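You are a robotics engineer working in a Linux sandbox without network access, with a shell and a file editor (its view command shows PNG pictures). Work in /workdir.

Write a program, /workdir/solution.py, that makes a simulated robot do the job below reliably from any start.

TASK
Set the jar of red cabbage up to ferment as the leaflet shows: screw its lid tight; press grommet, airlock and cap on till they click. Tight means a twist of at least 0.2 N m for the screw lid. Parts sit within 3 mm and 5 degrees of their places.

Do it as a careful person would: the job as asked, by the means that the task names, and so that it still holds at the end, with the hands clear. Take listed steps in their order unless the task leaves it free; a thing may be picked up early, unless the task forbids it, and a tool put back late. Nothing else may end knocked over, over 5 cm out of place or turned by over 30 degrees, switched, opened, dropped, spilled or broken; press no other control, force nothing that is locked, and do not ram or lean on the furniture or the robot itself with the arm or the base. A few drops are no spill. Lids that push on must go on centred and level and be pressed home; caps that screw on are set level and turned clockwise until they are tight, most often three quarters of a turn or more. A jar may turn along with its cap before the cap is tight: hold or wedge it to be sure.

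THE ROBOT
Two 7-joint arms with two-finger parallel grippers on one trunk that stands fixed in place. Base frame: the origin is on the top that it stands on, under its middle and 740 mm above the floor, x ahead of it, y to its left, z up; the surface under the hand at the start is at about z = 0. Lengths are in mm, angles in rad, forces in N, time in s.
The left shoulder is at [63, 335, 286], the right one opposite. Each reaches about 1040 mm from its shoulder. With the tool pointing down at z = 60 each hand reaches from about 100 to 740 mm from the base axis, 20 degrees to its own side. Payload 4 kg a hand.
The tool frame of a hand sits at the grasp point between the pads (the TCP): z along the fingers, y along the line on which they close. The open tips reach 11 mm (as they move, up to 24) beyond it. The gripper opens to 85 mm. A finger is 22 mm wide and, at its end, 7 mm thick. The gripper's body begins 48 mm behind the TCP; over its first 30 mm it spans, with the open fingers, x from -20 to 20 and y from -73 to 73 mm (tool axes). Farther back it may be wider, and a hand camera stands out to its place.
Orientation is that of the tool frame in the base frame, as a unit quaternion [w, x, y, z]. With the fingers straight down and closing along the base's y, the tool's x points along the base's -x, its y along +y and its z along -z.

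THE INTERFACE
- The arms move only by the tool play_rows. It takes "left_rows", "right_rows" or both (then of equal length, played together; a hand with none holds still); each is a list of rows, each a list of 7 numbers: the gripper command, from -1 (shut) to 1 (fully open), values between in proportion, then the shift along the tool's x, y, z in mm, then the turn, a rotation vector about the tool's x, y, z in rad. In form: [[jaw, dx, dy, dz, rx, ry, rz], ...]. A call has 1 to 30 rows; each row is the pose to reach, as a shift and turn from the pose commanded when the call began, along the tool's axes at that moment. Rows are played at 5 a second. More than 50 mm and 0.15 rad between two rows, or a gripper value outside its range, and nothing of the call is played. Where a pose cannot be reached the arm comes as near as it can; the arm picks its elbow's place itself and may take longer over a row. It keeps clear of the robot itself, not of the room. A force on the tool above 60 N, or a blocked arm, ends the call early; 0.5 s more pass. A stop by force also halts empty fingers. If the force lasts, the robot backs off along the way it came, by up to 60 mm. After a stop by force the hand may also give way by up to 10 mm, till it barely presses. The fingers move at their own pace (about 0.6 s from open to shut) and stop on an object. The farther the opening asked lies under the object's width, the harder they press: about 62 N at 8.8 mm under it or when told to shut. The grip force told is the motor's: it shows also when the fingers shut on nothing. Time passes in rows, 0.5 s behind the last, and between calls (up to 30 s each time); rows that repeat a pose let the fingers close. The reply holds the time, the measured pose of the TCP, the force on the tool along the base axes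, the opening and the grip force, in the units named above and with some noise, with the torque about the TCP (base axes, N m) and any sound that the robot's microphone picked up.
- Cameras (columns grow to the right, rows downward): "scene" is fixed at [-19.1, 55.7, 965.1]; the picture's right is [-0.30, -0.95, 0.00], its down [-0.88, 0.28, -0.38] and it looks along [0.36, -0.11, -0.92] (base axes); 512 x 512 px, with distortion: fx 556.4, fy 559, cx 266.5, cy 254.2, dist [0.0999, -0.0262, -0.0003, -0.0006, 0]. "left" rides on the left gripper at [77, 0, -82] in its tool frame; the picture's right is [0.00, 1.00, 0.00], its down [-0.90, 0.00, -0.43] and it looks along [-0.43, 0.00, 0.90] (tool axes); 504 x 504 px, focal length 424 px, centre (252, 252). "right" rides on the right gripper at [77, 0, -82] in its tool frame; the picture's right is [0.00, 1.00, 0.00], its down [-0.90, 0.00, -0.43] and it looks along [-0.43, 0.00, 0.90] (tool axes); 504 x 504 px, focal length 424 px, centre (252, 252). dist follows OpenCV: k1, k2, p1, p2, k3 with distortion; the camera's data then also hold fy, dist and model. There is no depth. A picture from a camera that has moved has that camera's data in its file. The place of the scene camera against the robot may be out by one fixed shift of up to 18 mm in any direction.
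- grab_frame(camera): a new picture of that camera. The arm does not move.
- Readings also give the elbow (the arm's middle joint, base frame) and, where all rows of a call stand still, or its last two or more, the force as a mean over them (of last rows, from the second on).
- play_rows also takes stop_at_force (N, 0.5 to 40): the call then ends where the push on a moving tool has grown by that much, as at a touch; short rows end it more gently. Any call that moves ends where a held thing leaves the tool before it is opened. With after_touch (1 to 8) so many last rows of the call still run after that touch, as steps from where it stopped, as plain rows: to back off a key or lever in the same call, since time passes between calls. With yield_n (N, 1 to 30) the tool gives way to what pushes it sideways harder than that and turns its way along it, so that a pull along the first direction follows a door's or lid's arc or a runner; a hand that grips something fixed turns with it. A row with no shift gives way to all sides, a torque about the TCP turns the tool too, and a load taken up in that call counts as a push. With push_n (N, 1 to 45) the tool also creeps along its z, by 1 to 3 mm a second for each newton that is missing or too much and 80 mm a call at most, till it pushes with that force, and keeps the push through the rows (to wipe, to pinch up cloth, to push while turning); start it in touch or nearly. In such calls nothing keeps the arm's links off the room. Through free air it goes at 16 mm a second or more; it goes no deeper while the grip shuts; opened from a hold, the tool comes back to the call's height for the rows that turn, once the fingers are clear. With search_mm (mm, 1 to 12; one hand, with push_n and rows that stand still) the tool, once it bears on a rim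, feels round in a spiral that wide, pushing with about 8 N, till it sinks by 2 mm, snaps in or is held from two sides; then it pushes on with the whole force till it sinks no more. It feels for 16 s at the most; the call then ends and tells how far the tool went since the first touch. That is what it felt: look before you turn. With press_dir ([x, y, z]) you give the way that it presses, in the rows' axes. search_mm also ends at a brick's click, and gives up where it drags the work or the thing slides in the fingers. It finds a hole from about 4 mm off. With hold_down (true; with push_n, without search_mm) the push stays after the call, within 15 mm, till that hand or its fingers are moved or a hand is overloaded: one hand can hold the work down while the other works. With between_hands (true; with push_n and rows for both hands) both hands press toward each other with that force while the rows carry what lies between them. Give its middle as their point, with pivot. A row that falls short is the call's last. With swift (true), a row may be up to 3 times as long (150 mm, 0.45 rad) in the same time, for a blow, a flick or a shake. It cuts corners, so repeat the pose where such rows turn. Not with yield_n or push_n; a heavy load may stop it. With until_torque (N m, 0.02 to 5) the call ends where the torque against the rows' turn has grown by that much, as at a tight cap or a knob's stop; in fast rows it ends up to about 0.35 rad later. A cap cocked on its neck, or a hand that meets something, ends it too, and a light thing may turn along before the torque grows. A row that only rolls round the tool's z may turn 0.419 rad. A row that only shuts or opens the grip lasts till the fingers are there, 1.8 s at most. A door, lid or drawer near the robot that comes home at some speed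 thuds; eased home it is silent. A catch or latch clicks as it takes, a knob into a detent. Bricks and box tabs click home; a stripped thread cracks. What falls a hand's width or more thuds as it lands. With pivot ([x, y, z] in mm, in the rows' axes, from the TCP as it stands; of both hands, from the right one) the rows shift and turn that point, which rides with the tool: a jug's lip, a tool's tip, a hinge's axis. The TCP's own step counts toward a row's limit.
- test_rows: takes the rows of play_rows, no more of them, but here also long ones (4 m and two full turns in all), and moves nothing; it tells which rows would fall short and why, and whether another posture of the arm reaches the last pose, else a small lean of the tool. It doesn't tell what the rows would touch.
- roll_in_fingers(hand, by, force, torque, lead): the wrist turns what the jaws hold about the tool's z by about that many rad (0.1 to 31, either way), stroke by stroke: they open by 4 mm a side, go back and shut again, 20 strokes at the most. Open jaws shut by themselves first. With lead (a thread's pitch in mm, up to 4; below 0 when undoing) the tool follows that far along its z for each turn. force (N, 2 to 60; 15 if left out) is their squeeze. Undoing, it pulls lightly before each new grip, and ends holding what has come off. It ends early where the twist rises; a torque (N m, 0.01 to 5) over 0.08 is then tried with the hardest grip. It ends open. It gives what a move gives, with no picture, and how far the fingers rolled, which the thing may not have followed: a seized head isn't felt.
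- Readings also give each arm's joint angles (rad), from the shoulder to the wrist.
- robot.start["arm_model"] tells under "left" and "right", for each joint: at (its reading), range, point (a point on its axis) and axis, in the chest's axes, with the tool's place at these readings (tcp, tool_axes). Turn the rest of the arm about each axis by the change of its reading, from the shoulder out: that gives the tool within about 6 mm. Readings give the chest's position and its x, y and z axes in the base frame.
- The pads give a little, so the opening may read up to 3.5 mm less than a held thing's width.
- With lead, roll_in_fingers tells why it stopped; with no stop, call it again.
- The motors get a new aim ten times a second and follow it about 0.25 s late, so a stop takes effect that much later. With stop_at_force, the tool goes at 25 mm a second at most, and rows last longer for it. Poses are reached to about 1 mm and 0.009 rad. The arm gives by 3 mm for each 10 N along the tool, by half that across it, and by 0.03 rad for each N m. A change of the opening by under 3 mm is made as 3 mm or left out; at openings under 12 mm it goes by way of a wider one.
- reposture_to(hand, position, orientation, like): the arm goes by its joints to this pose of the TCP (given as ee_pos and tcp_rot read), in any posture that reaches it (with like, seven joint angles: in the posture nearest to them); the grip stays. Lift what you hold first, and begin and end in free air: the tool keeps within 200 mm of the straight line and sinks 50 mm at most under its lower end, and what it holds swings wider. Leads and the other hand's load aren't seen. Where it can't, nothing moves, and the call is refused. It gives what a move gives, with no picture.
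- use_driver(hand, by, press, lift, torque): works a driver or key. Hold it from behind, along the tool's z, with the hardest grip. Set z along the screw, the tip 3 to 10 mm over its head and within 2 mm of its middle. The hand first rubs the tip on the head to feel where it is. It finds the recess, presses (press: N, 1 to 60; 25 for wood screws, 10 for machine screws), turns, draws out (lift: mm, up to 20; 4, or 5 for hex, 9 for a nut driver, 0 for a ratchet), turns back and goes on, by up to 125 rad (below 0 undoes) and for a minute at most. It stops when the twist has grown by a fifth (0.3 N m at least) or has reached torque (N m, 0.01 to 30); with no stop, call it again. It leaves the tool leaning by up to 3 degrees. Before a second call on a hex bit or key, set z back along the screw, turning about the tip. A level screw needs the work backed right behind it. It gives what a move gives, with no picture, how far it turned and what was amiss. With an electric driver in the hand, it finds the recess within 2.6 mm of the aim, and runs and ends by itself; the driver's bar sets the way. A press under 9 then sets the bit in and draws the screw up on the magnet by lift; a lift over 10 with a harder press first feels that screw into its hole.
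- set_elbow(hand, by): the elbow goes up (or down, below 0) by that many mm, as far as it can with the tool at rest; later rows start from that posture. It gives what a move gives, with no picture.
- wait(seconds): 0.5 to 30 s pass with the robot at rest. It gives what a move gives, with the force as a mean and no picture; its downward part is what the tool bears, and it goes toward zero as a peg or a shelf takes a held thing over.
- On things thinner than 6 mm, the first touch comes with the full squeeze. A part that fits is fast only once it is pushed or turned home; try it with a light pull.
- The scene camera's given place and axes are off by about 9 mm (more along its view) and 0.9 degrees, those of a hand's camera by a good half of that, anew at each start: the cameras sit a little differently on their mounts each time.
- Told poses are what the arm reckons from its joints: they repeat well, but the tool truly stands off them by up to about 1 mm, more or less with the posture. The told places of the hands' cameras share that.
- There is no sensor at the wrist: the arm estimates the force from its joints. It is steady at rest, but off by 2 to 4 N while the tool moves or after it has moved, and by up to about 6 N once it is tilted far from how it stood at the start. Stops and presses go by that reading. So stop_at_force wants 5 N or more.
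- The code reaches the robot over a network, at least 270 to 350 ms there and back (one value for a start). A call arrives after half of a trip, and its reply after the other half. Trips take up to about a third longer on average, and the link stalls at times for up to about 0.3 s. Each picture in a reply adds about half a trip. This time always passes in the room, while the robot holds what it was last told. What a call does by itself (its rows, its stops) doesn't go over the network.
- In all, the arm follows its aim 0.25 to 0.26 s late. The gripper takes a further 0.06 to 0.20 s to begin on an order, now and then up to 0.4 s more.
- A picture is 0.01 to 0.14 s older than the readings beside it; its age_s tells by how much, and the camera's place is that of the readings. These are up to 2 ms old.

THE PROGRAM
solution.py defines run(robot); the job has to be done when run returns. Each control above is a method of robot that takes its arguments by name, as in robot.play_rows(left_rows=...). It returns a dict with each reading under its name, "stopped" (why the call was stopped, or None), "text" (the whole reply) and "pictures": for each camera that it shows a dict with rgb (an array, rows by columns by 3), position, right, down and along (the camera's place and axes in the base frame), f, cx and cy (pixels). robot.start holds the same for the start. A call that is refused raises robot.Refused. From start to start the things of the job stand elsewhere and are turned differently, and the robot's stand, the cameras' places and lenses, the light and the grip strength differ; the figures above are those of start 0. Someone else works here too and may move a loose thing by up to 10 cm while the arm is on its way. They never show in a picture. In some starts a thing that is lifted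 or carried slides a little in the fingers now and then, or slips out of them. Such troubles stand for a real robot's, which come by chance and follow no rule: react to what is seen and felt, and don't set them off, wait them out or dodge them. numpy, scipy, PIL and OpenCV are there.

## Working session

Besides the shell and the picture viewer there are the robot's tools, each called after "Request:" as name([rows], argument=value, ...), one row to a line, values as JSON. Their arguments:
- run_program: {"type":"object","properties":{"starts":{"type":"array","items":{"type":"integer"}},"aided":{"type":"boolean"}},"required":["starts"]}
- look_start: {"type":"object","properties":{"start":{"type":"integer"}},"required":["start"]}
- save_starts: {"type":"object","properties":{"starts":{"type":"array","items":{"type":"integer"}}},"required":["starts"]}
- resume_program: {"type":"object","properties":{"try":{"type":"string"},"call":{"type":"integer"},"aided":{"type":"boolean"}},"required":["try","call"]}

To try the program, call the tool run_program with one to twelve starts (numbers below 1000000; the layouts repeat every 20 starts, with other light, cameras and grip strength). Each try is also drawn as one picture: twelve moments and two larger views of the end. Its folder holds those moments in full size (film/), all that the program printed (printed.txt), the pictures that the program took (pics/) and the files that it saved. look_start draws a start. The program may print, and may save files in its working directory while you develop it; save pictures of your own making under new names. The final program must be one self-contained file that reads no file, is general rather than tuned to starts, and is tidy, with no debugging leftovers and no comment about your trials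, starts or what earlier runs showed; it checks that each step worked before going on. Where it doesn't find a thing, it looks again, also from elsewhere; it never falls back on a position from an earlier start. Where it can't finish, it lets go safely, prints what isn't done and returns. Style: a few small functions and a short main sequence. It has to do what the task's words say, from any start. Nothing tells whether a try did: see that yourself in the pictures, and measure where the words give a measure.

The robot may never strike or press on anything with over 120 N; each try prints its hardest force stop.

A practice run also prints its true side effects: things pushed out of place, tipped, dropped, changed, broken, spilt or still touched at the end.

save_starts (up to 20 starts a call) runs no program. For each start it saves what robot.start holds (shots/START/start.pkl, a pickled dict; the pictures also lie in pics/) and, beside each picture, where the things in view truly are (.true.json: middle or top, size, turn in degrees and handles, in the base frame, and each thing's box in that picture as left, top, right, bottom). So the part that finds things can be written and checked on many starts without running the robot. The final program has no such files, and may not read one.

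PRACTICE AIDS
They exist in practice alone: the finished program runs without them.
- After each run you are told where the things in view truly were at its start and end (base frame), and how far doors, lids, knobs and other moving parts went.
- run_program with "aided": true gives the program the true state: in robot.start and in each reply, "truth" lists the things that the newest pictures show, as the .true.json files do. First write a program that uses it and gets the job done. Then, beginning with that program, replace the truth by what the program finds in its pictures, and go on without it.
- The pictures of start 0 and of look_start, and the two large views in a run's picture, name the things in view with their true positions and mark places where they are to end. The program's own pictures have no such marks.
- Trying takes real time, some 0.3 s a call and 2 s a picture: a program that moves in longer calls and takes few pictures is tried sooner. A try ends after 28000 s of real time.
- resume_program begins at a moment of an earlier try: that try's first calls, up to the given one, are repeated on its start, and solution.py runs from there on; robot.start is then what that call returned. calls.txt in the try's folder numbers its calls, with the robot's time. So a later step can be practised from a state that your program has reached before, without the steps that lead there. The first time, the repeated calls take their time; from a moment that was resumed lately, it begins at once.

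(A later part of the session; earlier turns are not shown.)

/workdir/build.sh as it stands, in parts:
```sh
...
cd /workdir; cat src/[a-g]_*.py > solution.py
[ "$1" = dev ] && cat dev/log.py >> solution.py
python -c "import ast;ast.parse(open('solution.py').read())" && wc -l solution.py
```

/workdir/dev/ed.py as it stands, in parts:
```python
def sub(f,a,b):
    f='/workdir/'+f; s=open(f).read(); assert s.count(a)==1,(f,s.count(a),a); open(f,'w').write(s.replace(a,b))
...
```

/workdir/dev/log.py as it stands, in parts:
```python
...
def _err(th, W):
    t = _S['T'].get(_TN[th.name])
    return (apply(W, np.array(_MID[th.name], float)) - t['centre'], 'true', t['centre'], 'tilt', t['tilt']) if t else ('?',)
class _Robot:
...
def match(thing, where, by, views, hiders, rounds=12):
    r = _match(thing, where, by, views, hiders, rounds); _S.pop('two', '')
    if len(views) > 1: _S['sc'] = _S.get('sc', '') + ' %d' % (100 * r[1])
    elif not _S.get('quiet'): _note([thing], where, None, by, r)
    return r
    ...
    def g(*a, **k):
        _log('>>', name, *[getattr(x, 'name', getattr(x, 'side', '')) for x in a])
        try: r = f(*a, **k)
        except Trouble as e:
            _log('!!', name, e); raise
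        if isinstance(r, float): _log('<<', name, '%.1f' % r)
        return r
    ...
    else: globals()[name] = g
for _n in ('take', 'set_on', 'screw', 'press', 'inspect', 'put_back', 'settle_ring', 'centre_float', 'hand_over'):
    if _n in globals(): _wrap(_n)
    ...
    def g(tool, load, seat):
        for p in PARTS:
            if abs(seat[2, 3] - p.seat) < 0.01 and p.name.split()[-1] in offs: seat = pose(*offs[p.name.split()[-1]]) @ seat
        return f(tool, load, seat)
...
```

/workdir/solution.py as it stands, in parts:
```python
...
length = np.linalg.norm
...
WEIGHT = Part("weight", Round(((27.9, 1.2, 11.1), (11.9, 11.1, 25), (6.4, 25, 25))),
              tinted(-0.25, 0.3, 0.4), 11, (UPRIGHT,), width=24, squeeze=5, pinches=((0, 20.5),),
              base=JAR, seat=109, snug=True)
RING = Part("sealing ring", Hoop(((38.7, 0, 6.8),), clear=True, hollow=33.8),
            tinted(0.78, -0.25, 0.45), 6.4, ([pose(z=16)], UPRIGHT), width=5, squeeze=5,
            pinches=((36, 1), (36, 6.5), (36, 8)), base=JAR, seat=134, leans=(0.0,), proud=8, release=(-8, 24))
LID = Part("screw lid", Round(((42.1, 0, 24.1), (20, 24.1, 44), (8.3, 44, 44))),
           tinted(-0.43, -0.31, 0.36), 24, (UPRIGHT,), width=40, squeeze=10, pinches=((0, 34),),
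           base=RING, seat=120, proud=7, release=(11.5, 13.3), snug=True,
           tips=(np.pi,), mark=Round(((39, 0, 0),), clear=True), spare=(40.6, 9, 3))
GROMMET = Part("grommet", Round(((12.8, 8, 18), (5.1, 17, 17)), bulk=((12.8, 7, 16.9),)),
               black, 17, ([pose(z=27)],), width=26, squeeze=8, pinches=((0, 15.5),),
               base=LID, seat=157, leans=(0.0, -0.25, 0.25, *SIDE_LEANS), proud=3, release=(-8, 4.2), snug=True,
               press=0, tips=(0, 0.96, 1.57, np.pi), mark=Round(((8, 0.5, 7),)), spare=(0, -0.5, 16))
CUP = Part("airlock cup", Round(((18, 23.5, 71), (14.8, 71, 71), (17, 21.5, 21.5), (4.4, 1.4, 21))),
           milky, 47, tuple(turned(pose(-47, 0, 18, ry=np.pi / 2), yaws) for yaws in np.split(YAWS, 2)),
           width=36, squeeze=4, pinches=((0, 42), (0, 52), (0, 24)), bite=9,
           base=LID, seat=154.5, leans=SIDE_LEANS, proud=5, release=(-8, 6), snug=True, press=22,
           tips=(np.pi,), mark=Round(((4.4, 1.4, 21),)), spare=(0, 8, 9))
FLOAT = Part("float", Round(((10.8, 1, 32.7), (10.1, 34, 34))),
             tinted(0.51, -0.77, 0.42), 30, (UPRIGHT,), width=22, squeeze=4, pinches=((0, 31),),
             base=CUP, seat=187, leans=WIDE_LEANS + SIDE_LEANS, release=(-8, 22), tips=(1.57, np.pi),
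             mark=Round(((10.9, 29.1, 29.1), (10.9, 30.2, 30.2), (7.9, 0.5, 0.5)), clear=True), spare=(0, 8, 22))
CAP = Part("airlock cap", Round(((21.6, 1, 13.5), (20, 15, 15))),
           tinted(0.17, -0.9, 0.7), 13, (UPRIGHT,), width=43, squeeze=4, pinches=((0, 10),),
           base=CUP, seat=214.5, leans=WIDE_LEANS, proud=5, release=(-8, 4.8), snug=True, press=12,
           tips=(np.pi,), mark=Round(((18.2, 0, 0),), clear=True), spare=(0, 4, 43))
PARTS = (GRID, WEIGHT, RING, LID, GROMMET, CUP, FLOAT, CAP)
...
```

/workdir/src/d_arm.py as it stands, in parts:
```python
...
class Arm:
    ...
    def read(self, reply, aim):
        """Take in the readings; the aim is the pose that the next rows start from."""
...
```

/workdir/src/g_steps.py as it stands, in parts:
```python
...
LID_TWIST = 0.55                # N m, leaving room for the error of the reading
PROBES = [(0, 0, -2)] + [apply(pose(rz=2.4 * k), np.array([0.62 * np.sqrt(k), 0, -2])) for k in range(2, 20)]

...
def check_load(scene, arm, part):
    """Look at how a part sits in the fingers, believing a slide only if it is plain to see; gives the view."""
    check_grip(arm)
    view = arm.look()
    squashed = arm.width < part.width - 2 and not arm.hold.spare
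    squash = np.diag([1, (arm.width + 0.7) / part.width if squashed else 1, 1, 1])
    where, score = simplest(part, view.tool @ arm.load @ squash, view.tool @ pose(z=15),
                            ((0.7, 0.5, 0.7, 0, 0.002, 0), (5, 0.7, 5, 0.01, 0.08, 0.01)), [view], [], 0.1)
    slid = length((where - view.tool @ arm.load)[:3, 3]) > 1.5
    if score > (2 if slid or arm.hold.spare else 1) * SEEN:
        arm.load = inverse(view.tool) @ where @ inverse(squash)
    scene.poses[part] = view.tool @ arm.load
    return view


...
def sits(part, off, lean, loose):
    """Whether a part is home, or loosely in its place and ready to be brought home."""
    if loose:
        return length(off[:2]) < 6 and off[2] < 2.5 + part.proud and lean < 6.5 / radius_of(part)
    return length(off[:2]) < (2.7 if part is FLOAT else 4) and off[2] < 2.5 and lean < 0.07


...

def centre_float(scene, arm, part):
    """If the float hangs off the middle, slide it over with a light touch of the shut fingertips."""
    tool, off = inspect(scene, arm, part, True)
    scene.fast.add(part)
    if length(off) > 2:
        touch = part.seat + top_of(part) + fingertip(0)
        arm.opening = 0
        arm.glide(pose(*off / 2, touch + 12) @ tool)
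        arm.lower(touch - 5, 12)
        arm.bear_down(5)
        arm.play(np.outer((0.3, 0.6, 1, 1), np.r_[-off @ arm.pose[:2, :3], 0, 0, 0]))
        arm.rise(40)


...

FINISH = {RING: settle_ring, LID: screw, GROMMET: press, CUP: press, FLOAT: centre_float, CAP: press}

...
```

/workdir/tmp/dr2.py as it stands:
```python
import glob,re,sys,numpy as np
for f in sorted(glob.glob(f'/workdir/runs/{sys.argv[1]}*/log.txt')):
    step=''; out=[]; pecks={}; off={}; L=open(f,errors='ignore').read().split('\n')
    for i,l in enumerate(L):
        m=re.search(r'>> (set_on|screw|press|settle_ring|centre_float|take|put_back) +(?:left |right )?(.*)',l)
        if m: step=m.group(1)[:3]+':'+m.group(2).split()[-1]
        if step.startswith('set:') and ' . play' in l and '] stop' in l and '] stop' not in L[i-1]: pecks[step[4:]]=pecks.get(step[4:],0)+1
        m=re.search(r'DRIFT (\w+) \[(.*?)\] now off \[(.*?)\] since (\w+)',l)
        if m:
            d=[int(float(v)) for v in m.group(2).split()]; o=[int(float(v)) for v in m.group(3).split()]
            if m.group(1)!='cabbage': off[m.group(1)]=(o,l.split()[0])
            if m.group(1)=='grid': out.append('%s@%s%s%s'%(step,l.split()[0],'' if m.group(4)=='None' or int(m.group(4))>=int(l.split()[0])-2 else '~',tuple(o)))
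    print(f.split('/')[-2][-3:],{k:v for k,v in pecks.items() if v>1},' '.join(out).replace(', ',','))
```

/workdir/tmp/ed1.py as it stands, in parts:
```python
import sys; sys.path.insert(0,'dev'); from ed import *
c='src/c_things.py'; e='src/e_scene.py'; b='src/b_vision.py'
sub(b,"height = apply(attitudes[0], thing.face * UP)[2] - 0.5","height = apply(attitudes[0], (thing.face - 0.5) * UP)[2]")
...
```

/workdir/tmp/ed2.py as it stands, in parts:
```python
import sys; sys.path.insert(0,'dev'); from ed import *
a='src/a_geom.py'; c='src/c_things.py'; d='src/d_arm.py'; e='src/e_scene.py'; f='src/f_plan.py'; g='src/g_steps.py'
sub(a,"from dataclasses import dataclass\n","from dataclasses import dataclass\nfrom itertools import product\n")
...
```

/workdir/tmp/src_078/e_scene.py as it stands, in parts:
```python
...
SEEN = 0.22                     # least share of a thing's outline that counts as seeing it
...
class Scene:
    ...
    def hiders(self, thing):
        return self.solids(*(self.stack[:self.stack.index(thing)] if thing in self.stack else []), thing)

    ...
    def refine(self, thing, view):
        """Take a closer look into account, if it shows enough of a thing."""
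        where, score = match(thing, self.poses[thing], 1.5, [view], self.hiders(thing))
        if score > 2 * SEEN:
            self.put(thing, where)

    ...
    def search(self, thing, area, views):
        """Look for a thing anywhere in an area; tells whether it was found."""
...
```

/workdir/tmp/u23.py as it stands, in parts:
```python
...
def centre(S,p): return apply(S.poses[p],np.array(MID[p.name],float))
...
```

```bash
cd /workdir; cat > tmp/aim.py <<'E'
import glob,re,collections,numpy as np,sys
np.set_printoptions(suppress=True,precision=1,linewidth=220)
G=collections.defaultdict(list)
p=lambda s:np.array([float(v) for v in re.search(r'\[([^\]]*)\]',s).group(1).replace(',',' ').split()])
for f in sorted(glob.glob('/workdir/runs/0*/log.txt')):
    r=int(f.split('/')[-2][:3])
    if not (57<=r<=77 or r>=90): continue
    L=open(f,errors='ignore').read().split('\n'); part=None
    for i,l in enumerate(L):
        m=re.search(r'>> set_on +\w+ (.*)',l)
        if m: part=m.group(1).strip(); own=[]; base=[]; continue
        if not part: continue
        if 'fit pic' in l and 'true' in l:
            e=p(l.split('err')[1])[:2]; s=float(re.search(r' (\d\.\d\d)',l).group(1))
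            (own if part in l else base).append((e,s,p(l.split('moved')[1])[:2]))
        if '] stop' in l or '>>' in l or '!!' in l:
            if len(own)==3 and len(base)==2: G[part].append((own[1][0],own[2][0],base[0][0],base[1][0],base[1][1],base[1][2],f.split('/')[-2]))
            part=None
for k,v in G.items():
    n=lambda a:np.hypot(*np.array(a).T)
    def st(name,a): a=np.sort(n(a)); print('   %-28s rms %.2f'%(name,np.sqrt(np.mean(a**2))),a[-6:])
    print(k,len(v))
    st('own vantage',[x[0] for x in v]); st('own hover',[x[1] for x in v]); st('base vantage',[x[2] for x in v]); st('base hover',[x[3] for x in v])
    st('aim w/o refine',[x[2]-x[1] for x in v]); st('aim with refine (as coded)',[(x[3] if x[4]>0.44 else x[2])-x[1] for x in v])
    st('aim mean of both',[((x[3]+x[2])/2 if x[4]>0.44 else x[2])-x[1] for x in v])
    st('aim refine if <1.5',[(x[3] if x[4]>0.44 and np.hypot(*x[5])<1.5 else x[2])-x[1] for x in v])
    print('   refined share',np.mean([x[4]>0.44 for x in v]).round(2))
E
python tmp/aim.py; for r in 185 188; do grep -a -A14 '>> set_on .* grommet' runs/090_start$r/log.txt | grep -av DRIFT | cut -c1-150;  grep -a -B4 '>> press .* grommet' runs/090_start$r/log.txt | head -3| cut -c1-150; done
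```

```text
grommet 87
   own vantage                  rms 1.05 [2.  2.  2.2 2.2 2.4 2.8]
   own hover                    rms 1.26 [2.1 2.1 2.4 2.5 3.3 3.5]
   base vantage                 rms 0.95 [1.5 1.6 1.6 1.7 1.8 2.1]
   base hover                   rms 0.90 [1.5 1.5 1.6 1.6 1.7 2.2]
   aim w/o refine               rms 1.14 [1.9 2.2 2.3 2.7 3.4 3.4]
   aim with refine (as coded)   rms 1.08 [1.9 1.9 2.  3.  3.1 3.3]
   aim mean of both             rms 1.09 [1.9 1.9 2.1 2.9 3.2 3.3]
   aim refine if <1.5           rms 1.08 [1.9 1.9 2.  3.  3.1 3.3]
   refined share 0.98
airlock cup 93
   own vantage                  rms 1.74 [2.6 2.6 2.7 3.2 5.7 6.2]
   own hover                    rms 1.78 [2.5 2.6 2.7 2.9 5.  6. ]
   base vantage                 rms 1.52 [2.7 2.8 3.  3.1 3.2 3.3]
   base hover                   rms 1.84 [3.2 3.2 3.7 3.7 3.9 5.1]
   aim w/o refine               rms 1.75 [2.7 2.8 3.1 5.6 7.2 8.5]
   aim with refine (as coded)   rms 1.86 [5.3 5.5 5.6 6.  7.2 8.5]
   aim mean of both             rms 1.75 [3.7 4.2 4.5 5.6 7.2 8.5]
   aim refine if <1.5           rms 1.63 [2.2 2.8 3.1 5.6 7.2 8.5]
   refined share 0.77
float 87
   own vantage                  rms 1.00 [1.6 1.6 1.7 1.8 2.2 2.5]
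   own hover                    rms 1.07 [1.7 1.7 1.9 1.9 2.1 2.8]
   base vantage                 rms 0.97 [1.5 1.5 1.6 1.6 2.1 2.1]
   base hover                   rms 0.94 [1.5 1.6 1.6 1.6 1.8 1.9]
   aim w/o refine               rms 0.83 [1.6 1.6 1.6 1.6 1.7 2. ]
   aim with refine (as coded)   rms 0.87 [1.5 1.6 1.6 1.6 1.6 1.8]
   aim mean of both             rms 0.83 [1.5 1.6 1.6 1.6 1.8 1.8]
   aim refine if <1.5           rms 0.87 [1.5 1.6 1.6 1.6 1.6 1.8]
   refined share 1.0
airlock cap 87
   own vantage                  rms 0.98 [1.5 1.6 1.6 1.6 1.8 2.2]
   own hover                    rms 1.02 [1.6 1.7 1.7 1.8 1.8 2. ]
   base vantage                 rms 0.92 [1.5 1.5 1.6 1.7 1.7 1.9]
   base hover                   rms 0.92 [1.5 1.5 1.6 1.6 1.7 1.9]
   aim w/o refine               rms 0.84 [1.4 1.4 1.5 1.5 1.6 1.9]
   aim with refine (as coded)   rms 0.83 [1.3 1.4 1.4 1.5 1.6 1.8]
   aim mean of both             rms 0.82 [1.4 1.4 1.4 1.5 1.5 1.9]
   aim refine if <1.5           rms 0.83 [1.3 1.4 1.4 1.5 1.6 1.8]
   refined share 1.0
205   595 >> set_on  right grommet
206   595 fit pic40 grommet 0.63/63/66 moved [-0.1 -0.3  0.1] tilt 0.6 err [0.2 0.6 0.7] true [250.0, 78.0, 126.0] tilt 2
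207   598    . play r [250.4  77.9 274. ] F [-0.7 -0.5  1.1] Tz -0.08 w 19.8 g9 q [-0.1  0.4]   
208   601    . play r [268.8 -99.9 273.7] F [-1.4  0.3  0.2] Tz -0.26 w 19.8 g9 q [-0.   0.7]   
209   601 fit pic41 grommet 0.61/60/65 moved [ 0.1 -0.5 -0.7] tilt 0.0 err [ 0.  -0.2 -0.7] true [269.0, -100.0, 250.0] tilt 2
209   601 fit pic41 screw lid 0.73 moved [1.5 0.3 0. ] tilt 0.0 err [-0.  1.  0.] true [270.0, -46.0, 142.0] tilt 0
210   603    . play r [269.6 -43.9 212.2] F [-0.3 -0.9  0.3] Tz 0.03 w 23.6 g23 q [0.  0.6]   
211   603 fit pic42 grommet 0.69/55/69 moved [-0.   3.3  3.2] tilt 4.4 err [0.3 1.8 3.1] true [269.0, -44.0, 188.0] tilt 1
211   603 fit pic42 screw lid 0.50 moved [-0.2 -0.4  0. ] tilt 0.0 err [-0.3  0.6  0. ] true [270.0, -46.0, 142.0] tilt 0
212   605    . play r [270.4 -45.7 207.7] F [0.1 1.7 1.2] Tz 0.06 w 24.7 g30 q [0.  0.6]   
213   608    . play r [269.7 -45.6 196.7] F [-1.1  0.1  0.3] Tz 0.0 w 24.7 g29 q [0.  0.6] stop  the force on the tool changed by as 
214   609    . play r [269.7 -45.6 196.7] F [-0.9  0.4  0. ] Tz 0.0 w 24.7 g30 q [0.  0.6] stop  the force on the tool changed by as 
215   610    . play r [269.6 -46.6 207.5] F [ 0.  -0.5  1.1] Tz -0.16 w 24.7 g30 q [0.  0.6]   
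216   612    . play r [270.  -45.9 196.8] F [ 1.8 -0.1  2.1] Tz -0.1 w 24.7 g30 q [0.  0.6] stop  the force on the tool changed by as 
217   614    . play r [269.9 -45.9 196.8] F [ 1.1 -0.1  1.8] Tz -0.1 w 24.7 g29 q [0.  0.6] stop  the force on the tool changed by as 
266   693    . play r [269.2 -42.4 207.7] F [ 0.8 -1.4 -0.4] Tz -0.06 w 24.7 g29 q [-0.1  0.5]   
267   696    . play r [270.1 -43.5 191.4] F [-0.1 -2.4  2. ] Tz -0.03 w 24.7 g30 q [-0.1  0.5] stop  the force on the tool changed by as 
268   698    . play r [270.1 -43.3 190.9] F [-0.2 -0.6 -0.7] Tz -0.04 w 33.8 g0 q [-0.1  0.5]   
243   732 >> set_on  right grommet
244   732 fit pic54 grommet 0.62/61/65 moved [-0.1  0.4 -0.1] tilt 0.0 err [-1.4 -0.6 -0.1] true [372.0, 61.0, 126.0] tilt 0
245   735    . play r [371.   60.6 274.2] F [ 0.3 -0.1 -0.3] Tz 0.07 w 20.5 g9 q [-0.   0.7]   
246   738    . play r [ 321.2 -128.9  274.3] F [ 0.6  0.6 -0.5] Tz -0.1 w 20.5 g9 q [-0.   0.9]   
247   738 fit pic55 grommet 0.69/69/70 moved [ 0.  -0.6 -0.9] tilt 0.0 err [-0.3 -1.  -1.1] true [321.0, -128.0, 250.0] tilt 0
247   738 fit pic55 screw lid 0.82 moved [ 0.3 -0.8  0. ] tilt 0.0 err [ 0.  -0.9  0. ] true [321.0, -73.0, 142.0] tilt 0
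248   740    . play r [320.6 -73.1 213. ] F [ 0.1 -0.9  0.2] Tz 0.13 w 23.5 g21 q [-0.1  0.8]   
249   740 fit pic56 grommet 0.70/58/69 moved [0.2 3.7 3.6] tilt 3.8 err [-0.7  2.4  2.6] true [321.0, -73.0, 189.0] tilt 0
249   740 fit pic56 screw lid 0.55 moved [-0.4 -0.1  0. ] tilt 0.0 err [-0.3 -0.9  0. ] true [321.0, -73.0, 142.0] tilt 0
250   742    . play r [321.  -75.6 207.4] F [ 0.3 -0.3  0.5] Tz 0.07 w 24.8 g25 q [-0.1  0.7]   
251   744    . play r [321.1 -75.1 196.9] F [-0.6  0.3  0.9] Tz 0.24 w 24.8 g26 q [-0.1  0.7] stop  the force on the tool changed by as 
252   746    . play r [320.9 -75.3 196.9] F [-0.6  0.3  0.6] Tz 0.2 w 24.8 g26 q [-0.1  0.7] stop  the force on the tool changed by as 
253   747    . play r [320.2 -75.8 207.1] F [0.3 1.1 0.2] Tz -0.07 w 24.8 g26 q [-0.1  0.7]   
254   749    . play r [320.2 -76.1 197.1] F [-1.5  1.4  1. ] Tz 0.1 w 24.8 g26 q [-0.1  0.7] stop  the force on the tool changed by as 
255   751    . play r [320.4 -75.8 197.1] F [-0.7  1.5  0.4] Tz 0.15 w 24.8 g26 q [-0.1  0.7] stop  the force on the tool changed by as 
281   793    . play r [321.3 -72.8 191.7] F [-1.   1.3  1.6] Tz 0.1 w 24.8 g26 q [-0.1  0.7] stop  the force on the tool changed by as 
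282   795    . play r [321.2 -72.8 191.6] F [-1.4  1.2  3.2] Tz 0.03 w 24.8 g25 q [-0.1  0.7] stop  the force on the tool changed by as 
283   796    . play r [320.7 -73.4 190.6] F [-0.7  1.8  0.8] Tz 0.11 w 34.0 g0 q [-0.1  0.7]   
```

```bash
cd /workdir; L=runs/090_start179/log.txt; a=$(grep -an '>> take  float' $L | head -1 | cut -d: -f1); sed -n "$a,\$p" $L | cut -c1-175 | head -48
```

```text
318   904 >> take  float
318   904 plan right lean -0.25 open 36 handicap 0.25 tool z [-1.7  1.7 -9.7]
319   909    . play l [232.6 -88.9 340.5] F [-0.5  1.6 -0.9] Tz 0.06 w 85.2 g0 q [-0.1 -0. ]   
320   916    . repo l [ 59.9 639.9 380. ] F [0.8 1.3 1.3] Tz -0.04 w 85.2 g0 q [0.4 0. ]   
321   928    . repo r [125.6 257.5 339.6] F [ 1.6 -1.   1.1] Tz 0.34 w 85.2 g0 q [ 0.  -2.1]   
322   934    . play r [126.4 257.5 209.6] F [-0.2 -1.1 -0.6] Tz 0.13 w 36.0 g0 q [-0. -2.] stop  
323   936    . play r [126.4 257.6 209.9] F [-0.2 -1.  -0.5] Tz 0.14 w 36.0 g0 q [-0. -2.] stop  
324   937    . play r [126.4 257.6 209.8] F [-0.3 -1.  -0.6] Tz 0.13 w 36.0 g0 q [-0. -2.] stop  
324   937 !! take the arm fell short
325   940    . play r [125.8 257.6 270.4] F [-0.4  0.3 -0.4] Tz -0.02 w 36.0 g0 q [-0.  -2.1]   
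325   940 >> take  float
325   940 plan right lean -0.25 open 36 handicap 0.25 tool z [-2.1  1.2 -9.7]
326   944    . play r [125.6 256.7 340.5] F [-0.4 -0.5  0.1] Tz -0.02 w 36.0 g0 q [ 0.  -2.1]   
327   945    . repo r [126.4 258.2 339.8] F [-0.2 -0.9  0.7] Tz 0.14 w 35.6 g0 q [-0.  -1.9]   
328   951    . play r [126.  258.7 221.8] F [ 0.5 -0.7  1. ] Tz 0.23 w 35.6 g0 q [-0.  -1.8] stop  
329   952    . play r [126.1 258.7 222.2] F [ 0.5 -0.7  1. ] Tz 0.21 w 35.6 g0 q [-0.  -1.8] stop  
330   953    . play r [126.  258.7 222.1] F [ 0.5 -0.8  1.1] Tz 0.23 w 35.6 g0 q [-0.  -1.8] stop  
330   953 !! take the arm fell short
331   956    . play r [126.8 258.4 282.2] F [-0.6 -0.2 -0.6] Tz 0.06 w 35.6 g0 q [-0.  -1.8]   
331   956 >> take  float
331   956 plan right lean -0.25 open 36 handicap 0.25 tool z [-1.2  2.1 -9.7]
332   960    . play r [127.  258.2 340.6] F [-0.1 -0.3 -0.7] Tz 0.05 w 36.0 g0 q [-0.  -1.9]   
333   962    . repo r [124.6 256.6 340.3] F [-0.2 -1.1 -0.7] Tz 0.16 w 36.0 g0 q [ 0.  -2.4]   
334   972    . play r [124.8 257.  139.3] F [0.8 0.5 0.8] Tz 0.3 w 36.0 g0 q [-0.  -2.3] stop  
335   972 fit pic67 float 0.63 moved [ 0.7 -1.1  0. ] tilt 0.0 err [0.4 0.7 0. ] true [123.0, 259.0, 17.0] tilt 0
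336   976    . play r [125.5 255.9  79.7] F [1.2 0.8 0.6] Tz 0.24 w 35.6 g0 q [-0.  -2.3] stop  
337   976 fit pic68 float 0.62 moved [0.3 0.2 0. ] tilt 0.0 err [0.7 0.8 0. ] true [123.0, 259.0, 17.0] tilt 0
338   978    . play r [125.7 256.2  77.5] F [0.9 0.4 1.4] Tz 0.26 w 35.6 g0 q [-0.  -2.2]   
339   981    . play r [126.1 256.1  49.8] F [ 1.2 -0.1  0.2] Tz 0.24 w 36.0 g0 q [-0.  -2.2] stop  
340   983    . play r [126.  255.9  49.8] F [ 0.9 -0.3 -0.6] Tz 0.18 w 21.6 g16 q [-0.  -2.2]   
341   985    . play r [126.1 256.  139.3] F [-0.2  0.2 -0.1] Tz 0.02 w 21.6 g15 q [-0.  -2.3]   
341   985 >> set_on  right float
342   985 fit pic69 float 0.54/54/55 moved [-0.3  0.5 -0.2] tilt 0.1 err [-0.5  0.9 -0.2] true [124.0, 260.0, 107.0] tilt 0
343   989    . play r [125.8 255.8 340.9] F [ 0.5  0.3 -0.3] Tz -0.01 w 21.6 g16 q [ 0.  -2.4]   
344   992    . repo r [216.6 -61.4 364.6] F [ 0.1 -0.2 -0.6] Tz 0.02 w 21.6 g16 q [-0.  -1.8]   
345   993    . play r [216.6 -60.9 364.2] F [-0.1 -0.2 -0.6] Tz 0.03 w 21.6 g16 q [-0.  -1.8]   
346   993 fit pic70 float 0.53/53/56 moved [ 0.6 -0.9  0.8] tilt 0.6 err [ 1.1 -0.2  0.2] true [214.0, -57.0, 332.0] tilt 0
346   993 fit pic70 airlock cup 0.84 moved [ 0.2 -1.1  0. ] tilt 0.0 err [-0.   0.3  0. ] true [233.0, -91.0, 190.0] tilt 0
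347   996    . play r [235.  -94.2 289. ] F [-0.2 -1.2  0. ] Tz 0.06 w 21.2 g15 q [ 0.  -1.6]   
348   996 fit pic71 float 0.56/55/56 moved [-0.   0.2 -0.1] tilt 0.4 err [0.5 0.7 0.6] true [233.0, -91.0, 257.0] tilt 0
348   996 fit pic71 airlock cup 0.71 moved [0.3 0.2 0. ] tilt 0.0 err [0.3 0.5 0. ] true [233.0, -91.0, 190.0] tilt 0
349   998    . play r [235.5 -94.3 287.8] F [-0.9 -1.1 -0.1] Tz 0.01 w 21.2 g15 q [ 0.  -1.6]   
350  1002    . play r [235.3 -93.7 251.3] F [ 0.9 -0.3  1. ] Tz 0.21 w 21.2 g16 q [ 0.  -1.6] stop  the force on the tool changed by as 
351  1004    . play r [235.2 -93.7 251.3] F [ 1.1 -0.2 -0.3] Tz 0.21 w 30.4 g0 q [ 0.  -1.6]   
352  1006    . play r [235.6 -94.3 314.8] F [ 0.7  0.1 -0.7] Tz 0.02 w 30.4 g0 q [ 0.  -1.6]   
352  1006 >> centre_float  right float
352  1006 >> inspect  right float 
353  1007    . play r [234.8 -94.5 339.7] F [ 0.7 -0.9 -0.8] Tz 0.02 w 30.4 g0 q [ 0.  -1.7]   
```

```bash
cd /workdir; python - <<'E'
import glob,re,collections,numpy as np
W={'press grid':12,'weight':24,'sealing ring':5,'screw lid':40,'grommet':26,'airlock cup':36,'float':22,'airlock cap':43}
G=collections.defaultdict(list)
for f in sorted(glob.glob('/workdir/runs/0*/log.txt')):
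    r=int(f.split('/')[-2][:3])
    if not (57<=r<=77 or r>=90): continue
    part=None
    for l in open(f,errors='ignore'):
        m=re.search(r'>> set_on +\w+ (.*)',l)
        if m: part=m.group(1).strip(); k=0; continue
        if '>>' in l: part=None
        m=re.search(r' w ([\d.]+) g(\d+)',l)
        if m: w,g=float(m.group(1)),int(m.group(2))
        if part and 'fit pic' in l and part in l:
            k+=1
            if w<W[part]-2 or part=='grommet': G[part,k].append((w,g,re.search(r' (\d\.\d\d\S*)',l).group(1),re.search(r'moved (\[.*?\])',l).group(1)))
for k,v in G.items():
    print(k,len(v),'w',min(x[0] for x in v),max(x[0] for x in v),'g',min(x[1] for x in v),max(x[1] for x in v))
for x in sorted(G['grommet',3])[:22]: print(x)
E
cat dev/show.py | head -40
```

```text
('grommet', 1) 87 w 19.5 21.3 g 7 13
('grommet', 2) 87 w 19.5 21.3 g 7 13
('grommet', 3) 87 w 23.4 25.7 g 14 54
('airlock cup', 1) 6 w 22.8 23.2 g 0 0
(23.4, 15, '0.64/51/64', '[-0.9  3.4  3.3]')
(23.5, 21, '0.70/58/69', '[0.2 3.7 3.6]')
(23.5, 28, '0.62/62/67', '[0.1 1.3 1.8]')
(23.6, 19, '0.62/61/67', '[0.2 1.2 1.8]')
(23.6, 23, '0.66/65/74', '[0.1 1.3 1.9]')
(23.6, 23, '0.69/55/69', '[-0.   3.3  3.2]')
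(23.6, 24, '0.66/66/69', '[0.  1.  1.4]')
(23.6, 25, '0.70/59/69', '[-0.6  2.9  2.7]')
(23.6, 27, '0.66/65/69', '[-0.1  0.9  1.3]')
(23.6, 28, '0.69/68/74', '[0.  1.3 1.8]')
(23.6, 29, '0.59/59/65', '[0.  1.5 1.8]')
(23.6, 29, '0.72/72/75', '[-0.   1.4  1.8]')
(23.8, 23, '0.69/68/71', '[0.1 1.  1.4]')
(23.8, 26, '0.66/65/67', '[-0.1  0.6  0.7]')
(23.9, 21, '0.67/67/71', '[0.  1.  1.6]')
(23.9, 22, '0.77/77/78', '[0.1 0.8 1.1]')
(23.9, 25, '0.77/66/77', '[0.1 2.8 2.5]')
(23.9, 28, '0.55/54/63', '[-0.   1.   1.4]')
(24.0, 14, '0.57/57/59', '[0.  0.4 0.7]')
(24.0, 15, '0.78/77/78', '[-0.  -0.5 -0.6]')
(24.0, 17, '0.76/76/77', '[-0.  -0.3 -0.3]')
(24.0, 21, '0.71/71/71', '[-0.1 -0.7 -0.8]')
"""show.py RUN pic[,pic..] [crop] : pictures with the fits drawn"""
exec(open('/workdir/dev/vt.py').read())
BY={t.name:t for t in (LEAFLET,JAR,REST)+PARTS}
def run_views(run):
    P=pickle.load(open(glob.glob(f'/workdir/runs/{run}*/pics.pkl')[0],'rb')); V,arms=views_of(P)
    for a in arms.values():
        U=[v for v in V[:12] if v.arm is a]
        if U: calibrate(a,U)
    for v,p in zip(V,P): v.p=p
    S=Scene.__new__(Scene); S.stack=[JAR]+[BY[n] for n in P[12]['stack'][1:]]; S.poses={BY[n]:w for n,w in P[12]['poses'].items()}
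    for a in arms.values(): S.true_up(a,V[:12])
    return V
if __name__=='__main__':
    V=run_views(sys.argv[1]); crop=float(sys.argv[3]) if len(sys.argv)>3 else None; ims=[]; idx=[int(i) for i in sys.argv[2].split(',')]
    for i in idx:
        v=V[i]; it=[(BY[f[0]].shape,f[4],[]) for f in v.p.get('fits',[])]
        ims.append(draw(v,it,crop,3) if it else v.rgb)
    n=len(ims); cols=min(n,3) if n!=4 else 2; sheet(ims,'/workdir/tmp/m.png',cols,{1:700,2:500,3:400}[cols],idx)
```

```bash
cd /workdir; L=runs/090_start181/log.txt; a=$(grep -an '>> set_on .* press grid' $L | head -1 | cut -d: -f1); sed -n "$a,\$p" $L | grep -av ' \. repo' | cut -c1-150 | head -64 | grep -av 'w 85'; cat > tmp/aim2.py <<'E'
import glob,re,collections,numpy as np,sys
np.set_printoptions(suppress=True,precision=1,linewidth=220)
G=collections.defaultdict(list)
p=lambda s:np.array([float(v) for v in re.search(r'\[([^\]]*)\]',s).group(1).replace(',',' ').split()])
for f in sorted(glob.glob('/workdir/runs/0*/log.txt')):
    r=int(f.split('/')[-2][:3])
    if not (67<=r<=77 or r>=90): continue
    part=None
    for l in open(f,errors='ignore'):
        m=re.search(r'>> set_on +\w+ (.*)',l)
        if m: part=m.group(1).strip(); own=[]; base=[]; continue
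        if part not in ('weight','press grid'): continue
        if '!!' in l: part=None; continue
        if 'fit pic' in l and 'true' in l:
            (own if part in l else base).append((p(l.split('err')[1])[:2],p(l.split('true')[1])[:2],p(l.split('moved')[1])[:2]))
            if len(own)==4: G[part].append((base[0][0],own[2][0],own[3][0],own[3][1]-base[0][1],own[3][2],f.split('/')[-2])); part=None
for k,v in G.items():
    print(k,len(v))
    for j,name in enumerate(('jar err','own hover err','inspect err','true off','seen off')):
        a=np.array([x[j] for x in v]); n=np.sort(np.hypot(*a.T)); print('  %-14s'%name,'mean',a.mean(0),'rms %.2f'%np.sqrt(np.mean(n**2)),n[-8:])
    for x in sorted(v,key=lambda x:-np.hypot(*x[3]))[:6]: print('    ',*x)
E
python tmp/aim2.py
```

```text
 39   147 >> set_on  left press grid
 40   147 fit pic14 press grid 0.52/51/52 moved [-0.1  0.   1.1] tilt 0.0 err [1.8 0.2 1. ] true [355.0, -247.0, 106.0] tilt 0
 41   150    . play l [ 356.3 -247.   252.2] F [-0.3 -0.9 -1.5] Tz -0.25 w 12.0 g18 q [ 0.  -1.1]   
 42   153    . play l [226.4 -29.5 252.1] F [-0.3 -1.9 -0.8] Tz -0.07 w 12.0 g17 q [-0.  -1.1]   
 43   153 fit pic15 press grid 0.50/49/50 moved [0.2 0.  0.2] tilt 0.4 err [1.1 0.3 1.1] true [226.0, -30.0, 231.0] tilt 0
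 43   153 fit pic15 jar 0.49 moved [-0.1  0.3  0. ] tilt 0.0 err [ 1.1 -0.1  0. ] true [280.0, -29.0, 70.0] tilt 0
 44   155    . play l [281.2 -29.2 189.3] F [-0.5  0.3  0.7] Tz 0.15 w 12.0 g18 q [-0. -1.]   
 45   155 fit pic16 press grid 0.49/49/49 moved [ 0.  -0.  -0.1] tilt 0.4 err [1.6 0.5 1.2] true [280.0, -30.0, 168.0] tilt 0
 46   157    . play l [281.  -29.1 188.1] F [-0.6  0.   0.8] Tz 0.11 w 12.0 g18 q [-0. -1.]   
 47   162    . play l [280.7 -28.8 141.6] F [ 0.1 -1.1  1.2] Tz 0.04 w 12.0 g18 q [-0. -1.] stop  the force on the tool changed by as 
 47   162 DRIFT grid [0. 0.] now off [0. 0.] since None
 48   164    . play l [280.7 -28.9 141.6] F [ 0.2 -1.4  0.6] Tz 0.04 w 20.0 g0 q [-0. -1.]   
 49   166    . play l [280.6 -29.  201.1] F [-0.6  0.4 -1.1] Tz -0.06 w 20.0 g0 q [-0. -1.]   
 49   166 >> inspect  left press grid 
 50   168    . play l [280.6 -29.2 340.2] F [ 0.9 -0.4 -1.7] Tz -0.08 w 20.0 g0 q [-0. -1.]   
 53   174 fit pic17 press grid 0.54/54/54 moved [-0.1  0.2  0.3] tilt 0.0 err [ 1.   0.1 -0.2] true [280.0, -29.0, 121.0] tilt 0
 53   174 >> take  weight
 53   174 plan left lean 0.00 open 38 handicap 0.0 tool z [ -0.   0. -10.]
 56   190    . play l [ 182.5 -161.3  128.2] F [0.3 0.4 1.4] Tz 0.17 w 38.4 g0 q [-0.   0.2] stop  
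 57   190 fit pic18 weight 0.64 moved [-0.5 -0.5  0. ] tilt 0.0 err [ 1.  -0.8 -0.5] true [181.0, -161.0, 13.0] tilt 0
 58   194    . play l [ 182.4 -162.    67.9] F [ 0.4 -0.8  1.3] Tz 0.12 w 38.4 g0 q [-0.   0.2] stop  
 59   194 fit pic19 weight 0.59 moved [0.1 0.7 0. ] tilt 0.0 err [ 1.2 -0.1 -0.5] true [181.0, -161.0, 13.0] tilt 0
 60   195    . play l [ 181.8 -160.8   65.7] F [ 0.2 -1.1  0.4] Tz 0.01 w 38.4 g0 q [-0.   0.2]   
 61   198    . play l [ 182.  -160.8   37.8] F [ 0.5 -0.4  2.5] Tz 0.22 w 38.4 g0 q [-0.   0.2] stop  
 62   200    . play l [ 181.9 -160.9   38.2] F [ 1.  -0.2  2.2] Tz 0.23 w 23.7 g19 q [-0.   0.2]   
 63   202    . play l [ 182.1 -161.2  128.8] F [ 0.1  0.5 -2.1] Tz -0.08 w 23.7 g20 q [-0.1  0.2]   
 63   202 >> set_on  left weight
 64   202 fit pic20 weight 0.51/50/53 moved [-0.2  1.  -1.2] tilt 0.0 err [ 0.4  1.  -1.3] true [182.0, -161.0, 103.0] tilt 0
 65   205    . play l [ 181.8 -160.5  255.7] F [ 0.9 -0.3 -2.3] Tz -0.1 w 23.7 g19 q [-0.   0.2]   
 66   208    . play l [280.7  25.1 255.7] F [-0.4 -1.9 -0.4] Tz 0.14 w 23.7 g19 q [-0.   0.6]   
 67   208 fit pic21 weight 0.53/52/55 moved [ 0.1  0.4 -0.7] tilt 0.0 err [ 1.1  2.2 -2. ] true [280.0, 24.0, 230.0] tilt 0
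 67   208 fit pic21 jar 0.47 moved [ 0.5 -0.1  0. ] tilt 0.0 err [ 1.6 -0.1  0. ] true [280.0, -29.0, 70.0] tilt 0
 68   210    . play l [281.5 -30.6 194. ] F [ 0.4  0.  -0.3] Tz 0.21 w 23.7 g20 q [0.  0.6]   
 69   210 fit pic22 weight 0.52/51/52 moved [-0.1 -0.   0.1] tilt 0.6 err [ 0.7  2.  -1.6] true [281.0, -31.0, 168.0] tilt 0
 70   212    . play l [281.5 -30.4 192.2] F [ 0.2 -1.2  0.4] Tz 0.23 w 23.7 g19 q [0.  0.6]   
 71   217    . play l [281.8 -30.7 147.3] F [-0.1  0.6  1.8] Tz 0.11 w 23.7 g19 q [0.  0.6] stop  the force on the tool changed by as 
 71   217 DRIFT grid [ 1. -2.] now off [ 1. -2.] since 70
 71   217 DRIFT weight [0. 0.] now off [ 1. -2.] since None
 72   219    . play l [281.8 -30.7 147.3] F [0.3 0.1 0.9] Tz 0.08 w 32.0 g0 q [0.  0.6]   
 73   220    . play l [281.3 -30.3 201.7] F [-0.2  0.2 -2.5] Tz -0.03 w 32.0 g0 q [0.  0.6]   
 73   220 >> inspect  left weight 
 74   222    . play l [280.7 -31.1 339.5] F [-0.6 -0.8 -1.6] Tz -0.16 w 32.0 g0 q [-0.   0.6]   
 77   228 fit pic23 weight 0.57/57/59 moved [ 0.2 -1.7 -0.9] tilt 0.0 err [ 0.7  0.2 -1.4] true [281.0, -31.0, 122.0] tilt 0
 77   228 >> take  sealing ring
 77   228 plan right lean 0.00 open 19 handicap 0.0 tool z [  0.  -0. -10.]
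 81   256    . play r [224.5 100.3 124.3] F [ 1.4 -1.3  0.9] Tz 0.1 w 19.2 g0 q [-0.   0.3] stop  
 82   256 fit pic24 sealing ring 0.75 moved [0.2 0.  0. ] tilt 0.0 err [1.  0.4 0.2] true [260.0, 100.0, 19.0] tilt 0
 83   260    . play r [224.7 100.4  64.3] F [ 0.3 -1.4  0.8] Tz 0.01 w 19.2 g0 q [-0.   0.3] stop  
 84   260 fit pic25 sealing ring 0.72 moved [0.1 0.1 0. ] tilt 0.0 err [1.  0.4 0.2] true [260.0, 100.0, 19.0] tilt 0
 85   262    . play r [224.7 100.5  62.4] F [ 1.7 -1.8  0.9] Tz 0.09 w 19.2 g0 q [-0.   0.3]   
 86   264    . play r [224.7 100.2  34.8] F [-1.  -0.2  0.8] Tz 0.06 w 19.2 g0 q [-0.   0.3] stop  
 87   266    . play r [224.7 100.2  35. ] F [-1.2 -0.1  1. ] Tz 0.06 w 5.6 g38 q [-0.   0.3]   
 88   268    . play r [224.9 100.7 125.4] F [0.5 0.5 0.4] Tz -0.16 w 5.6 g38 q [-0.   0.4]   
 88   268 >> set_on  right sealing ring
 89   268 fit pic26 sealing ring 0.71/71/74 moved [-0.5 -0.1  0.9] tilt 0.0 err [0.8 0.3 1.2] true [260.0, 100.0, 109.0] tilt 0
 90   271    . play r [224.6 100.7 235. ] F [-0.8 -0.7  0.2] Tz -0.27 w 5.6 g38 q [-0.   0.4]   
 91   274    . play r [246.  -84.3 234.6] F [0.8 1.7 3.2] Tz -0.11 w 5.6 g39 q [-0.   0.6]   
 92   274 fit pic27 sealing ring 0.82/81/82 moved [-0.  0.  0.] tilt 0.5 err [0.9 0.8 0.6] true [281.0, -85.0, 219.0] tilt 0
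 92   274 fit pic27 jar 0.54 moved [ 0.2 -0.2  0. ] tilt 0.0 err [ 1.7 -0.3  0. ] true [280.0, -29.0, 70.0] tilt 0
 93   276    . play r [246.  -29.  172.7] F [1.2 1.  1.4] Tz -0.03 w 5.6 g38 q [0.  0.6]   
press grid 46
  jar err        mean [-0.4  0.1] rms 0.94 [1.2 1.2 1.4 1.4 1.6 1.8 2.1 2.2]
  own hover err  mean [-0.2  0.1] rms 0.87 [1.1 1.2 1.3 1.4 1.5 1.6 1.7 2. ]
  inspect err    mean [-0.2  0.1] rms 0.99 [1.3 1.3 1.3 1.4 1.6 1.6 2.  2.2]
  true off       mean [-0.3  0. ] rms 0.97 [1.4 1.4 1.4 1.4 1.4 2.  2.  2.2]
  seen off       mean [-0.2  0.1] rms 0.85 [1.2 1.3 1.3 1.3 1.3 1.3 1.3 1.4]
     [-1.4  1.7] [-1.4  0.7] [-0.6  0.2] [-2.  1.] [-1.2 -0.5] 072_start160
     [-0.8 -0.1] [-0.5 -0.7] [-0.1 -0.1] [-2.  0.] [-1.3  0.1] 077_start174
     [-1.3  0.4] [-0.8  0.6] [-0.4  0.1] [-2.  0.] [-1.1 -0.2] 090_start190
     [-0.9  0.7] [-0.1  1.3] [-0.7  0.6] [-1.  1.] [-0.8  0.9] 067_start145
     [-0.9 -0.7] [-0.4 -0.4] [-0.5 -0.9] [-1. -1.] [-0.7 -1.2] 067_start151
     [ 0.3 -0.9] [-0.3 -0.4] [ 0.  -1.1] [ 1. -1.] [ 0.7 -1.1] 067_start155
weight 46
  jar err        mean [-0.  -0.1] rms 0.91 [1.2 1.2 1.3 1.5 1.6 1.6 1.6 2. ]
  own hover err  mean [ 0. -0.] rms 0.97 [1.2 1.2 1.3 1.3 1.3 2.1 2.1 2.8]
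  inspect err    mean [-0.2  0.1] rms 0.85 [1.1 1.2 1.2 1.3 1.3 1.3 1.3 1.6]
  true off       mean [-0.2 -0.1] rms 0.94 [1.  1.4 1.4 1.4 1.4 1.4 1.4 2.2]
  seen off       mean [-0.3  0.1] rms 0.97 [1.3 1.5 1.6 1.6 1.7 1.8 2.1 2.5]
     [ 1.6 -0.1] [0.7 2. ] [0.7 0.2] [ 1. -2.] [ 0.2 -1.7] 090_start181
     [-0.8 -0. ] [-0.7  0.7] [0.1 0.7] [-1. -1.] [-0.2 -0.2] 067_start148
     [ 0.3 -1. ] [-0.6 -0. ] [-0.7 -0.1] [ 1. -1.] [ 0.  -0.1] 072_start159
     [-0.7  0.2] [ 0.  -0.2] [-0.4 -0.3] [-1.  1.] [-0.7  0.5] 072_start162
     [-0.7 -1.4] [-0.1 -0.5] [-0.2 -0.5] [-1. -1.] [-0.5 -0.1] 077_start172
     [-0.5  0.3] [-0.3 -0.1] [-0.8  0.3] [-1.  1.] [-1.3  1. ] 090_start183
```

```bash
cd /workdir; python - <<'E'
exec(open('dev/ed.py').read())
g='src/g_steps.py'; e='src/e_scene.py'
sub(g,"squashed = arm.width < part.width - 2 and","squashed = arm.width < part.width - 3.5 and")
sub(g,"for k in range(2, 20)]","for k in range(2, 25)]")
sub(e,'''        """Take a closer look into account, if it shows enough of a thing."""
        where, score = match(thing, self.poses[thing], 1.5, [view], self.hiders(thing))
        if score > 2 * SEEN:''','''        """Take a closer look into account, if it shows enough of a thing and about agrees with the last."""
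        where, score = match(thing, self.poses[thing], 1.5, [view], self.hiders(thing))
        if score > 2 * SEEN and length((where - self.poses[thing])[:3, 3]) < 1.5:''')
sub(g,'''def centre_float(scene, arm, part):
    """If the float hangs off the middle, slide it over with a light touch of the shut fingertips."""''','''def centre(scene, arm, part):
    """If a part that lies loose is off the middle, slide it over with a light touch of the shut fingertips."""''')
sub(g,"    if length(off) > 2:\n","    if length(off) > 1.8:\n")
sub(g,"FINISH = {RING: settle_ring, LID: screw, GROMMET: press, CUP: press, FLOAT: centre_float, CAP: press}",
      "FINISH = {WEIGHT: centre, RING: settle_ring, LID: screw, GROMMET: press, CUP: press, FLOAT: centre, CAP: press}")
sub(g,"(2.7 if part is FLOAT else 4)","(2.7 if part in (WEIGHT, FLOAT) else 4)")
l='dev/log.py'
sub(l,"'centre_float'","'centre'")
open(l,'a').write('''def _only(n):
    fp = fit_part
    globals()['fit_part'] = lambda scene, part: fp(scene, part) if part in PARTS[:n] else None
''')
E
sed -i 's/centre_float/centre/' tmp/dr2.py
./build.sh dev; echo "_offset(weight=(2.0,1.5)); _only(2)" >> solution.py; python -c "import solution"; grep -a -l 'centre_float' runs/0[5-9]*/log.txt | xargs grep -a -A16 '>> centre_float' | grep -a 'push' | cut -c1-140
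```

```text
1522 solution.py
runs/053_start100/log.txt-108   897    . play l [ 267.6 -104.6  245.3] F [0.4 0.8 5.7] Tz -0.08 w 0.0 g30 q [-0.  0.] push  
runs/058_start116/log.txt-338   963    . play r [301.2 -59.5 245.1] F [-2.4  0.7  5.6] Tz 0.21 w 0.0 g42 q [-0.1 -0. ] push  
runs/067_start156/log.txt-293   810    . play r [303.3 -61.3 245.1] F [-1.7 -5.2  4.8] Tz 0.08 w 0.0 g29 q [-0. -0.] push  
runs/072_start160/log.txt-431  1268    . play l [ 263.7 -104.4  245. ] F [1.3 0.1 4.4] Tz -0.14 w 0.0 g31 q [-0. -0.] push  
runs/077_start168/log.txt-576  1831    . play l [322.6 -72.4 245.5] F [-0.5  0.9  5. ] Tz -0.04 w 0.0 g37 q [-0. -0.] push  
runs/090_start184/log.txt-311   796    . play r [296.7  -4.3 245.1] F [-2.6  0.5  4.6] Tz 0.12 w 0.0 g19 q [-0. -0.] push  
runs/090_start188/log.txt-408  1156    . play r [320.1 -73.6 245.4] F [-1.9  0.1  6.5] Tz 0.08 w 0.0 g33 q [-0. -0.] push  
```

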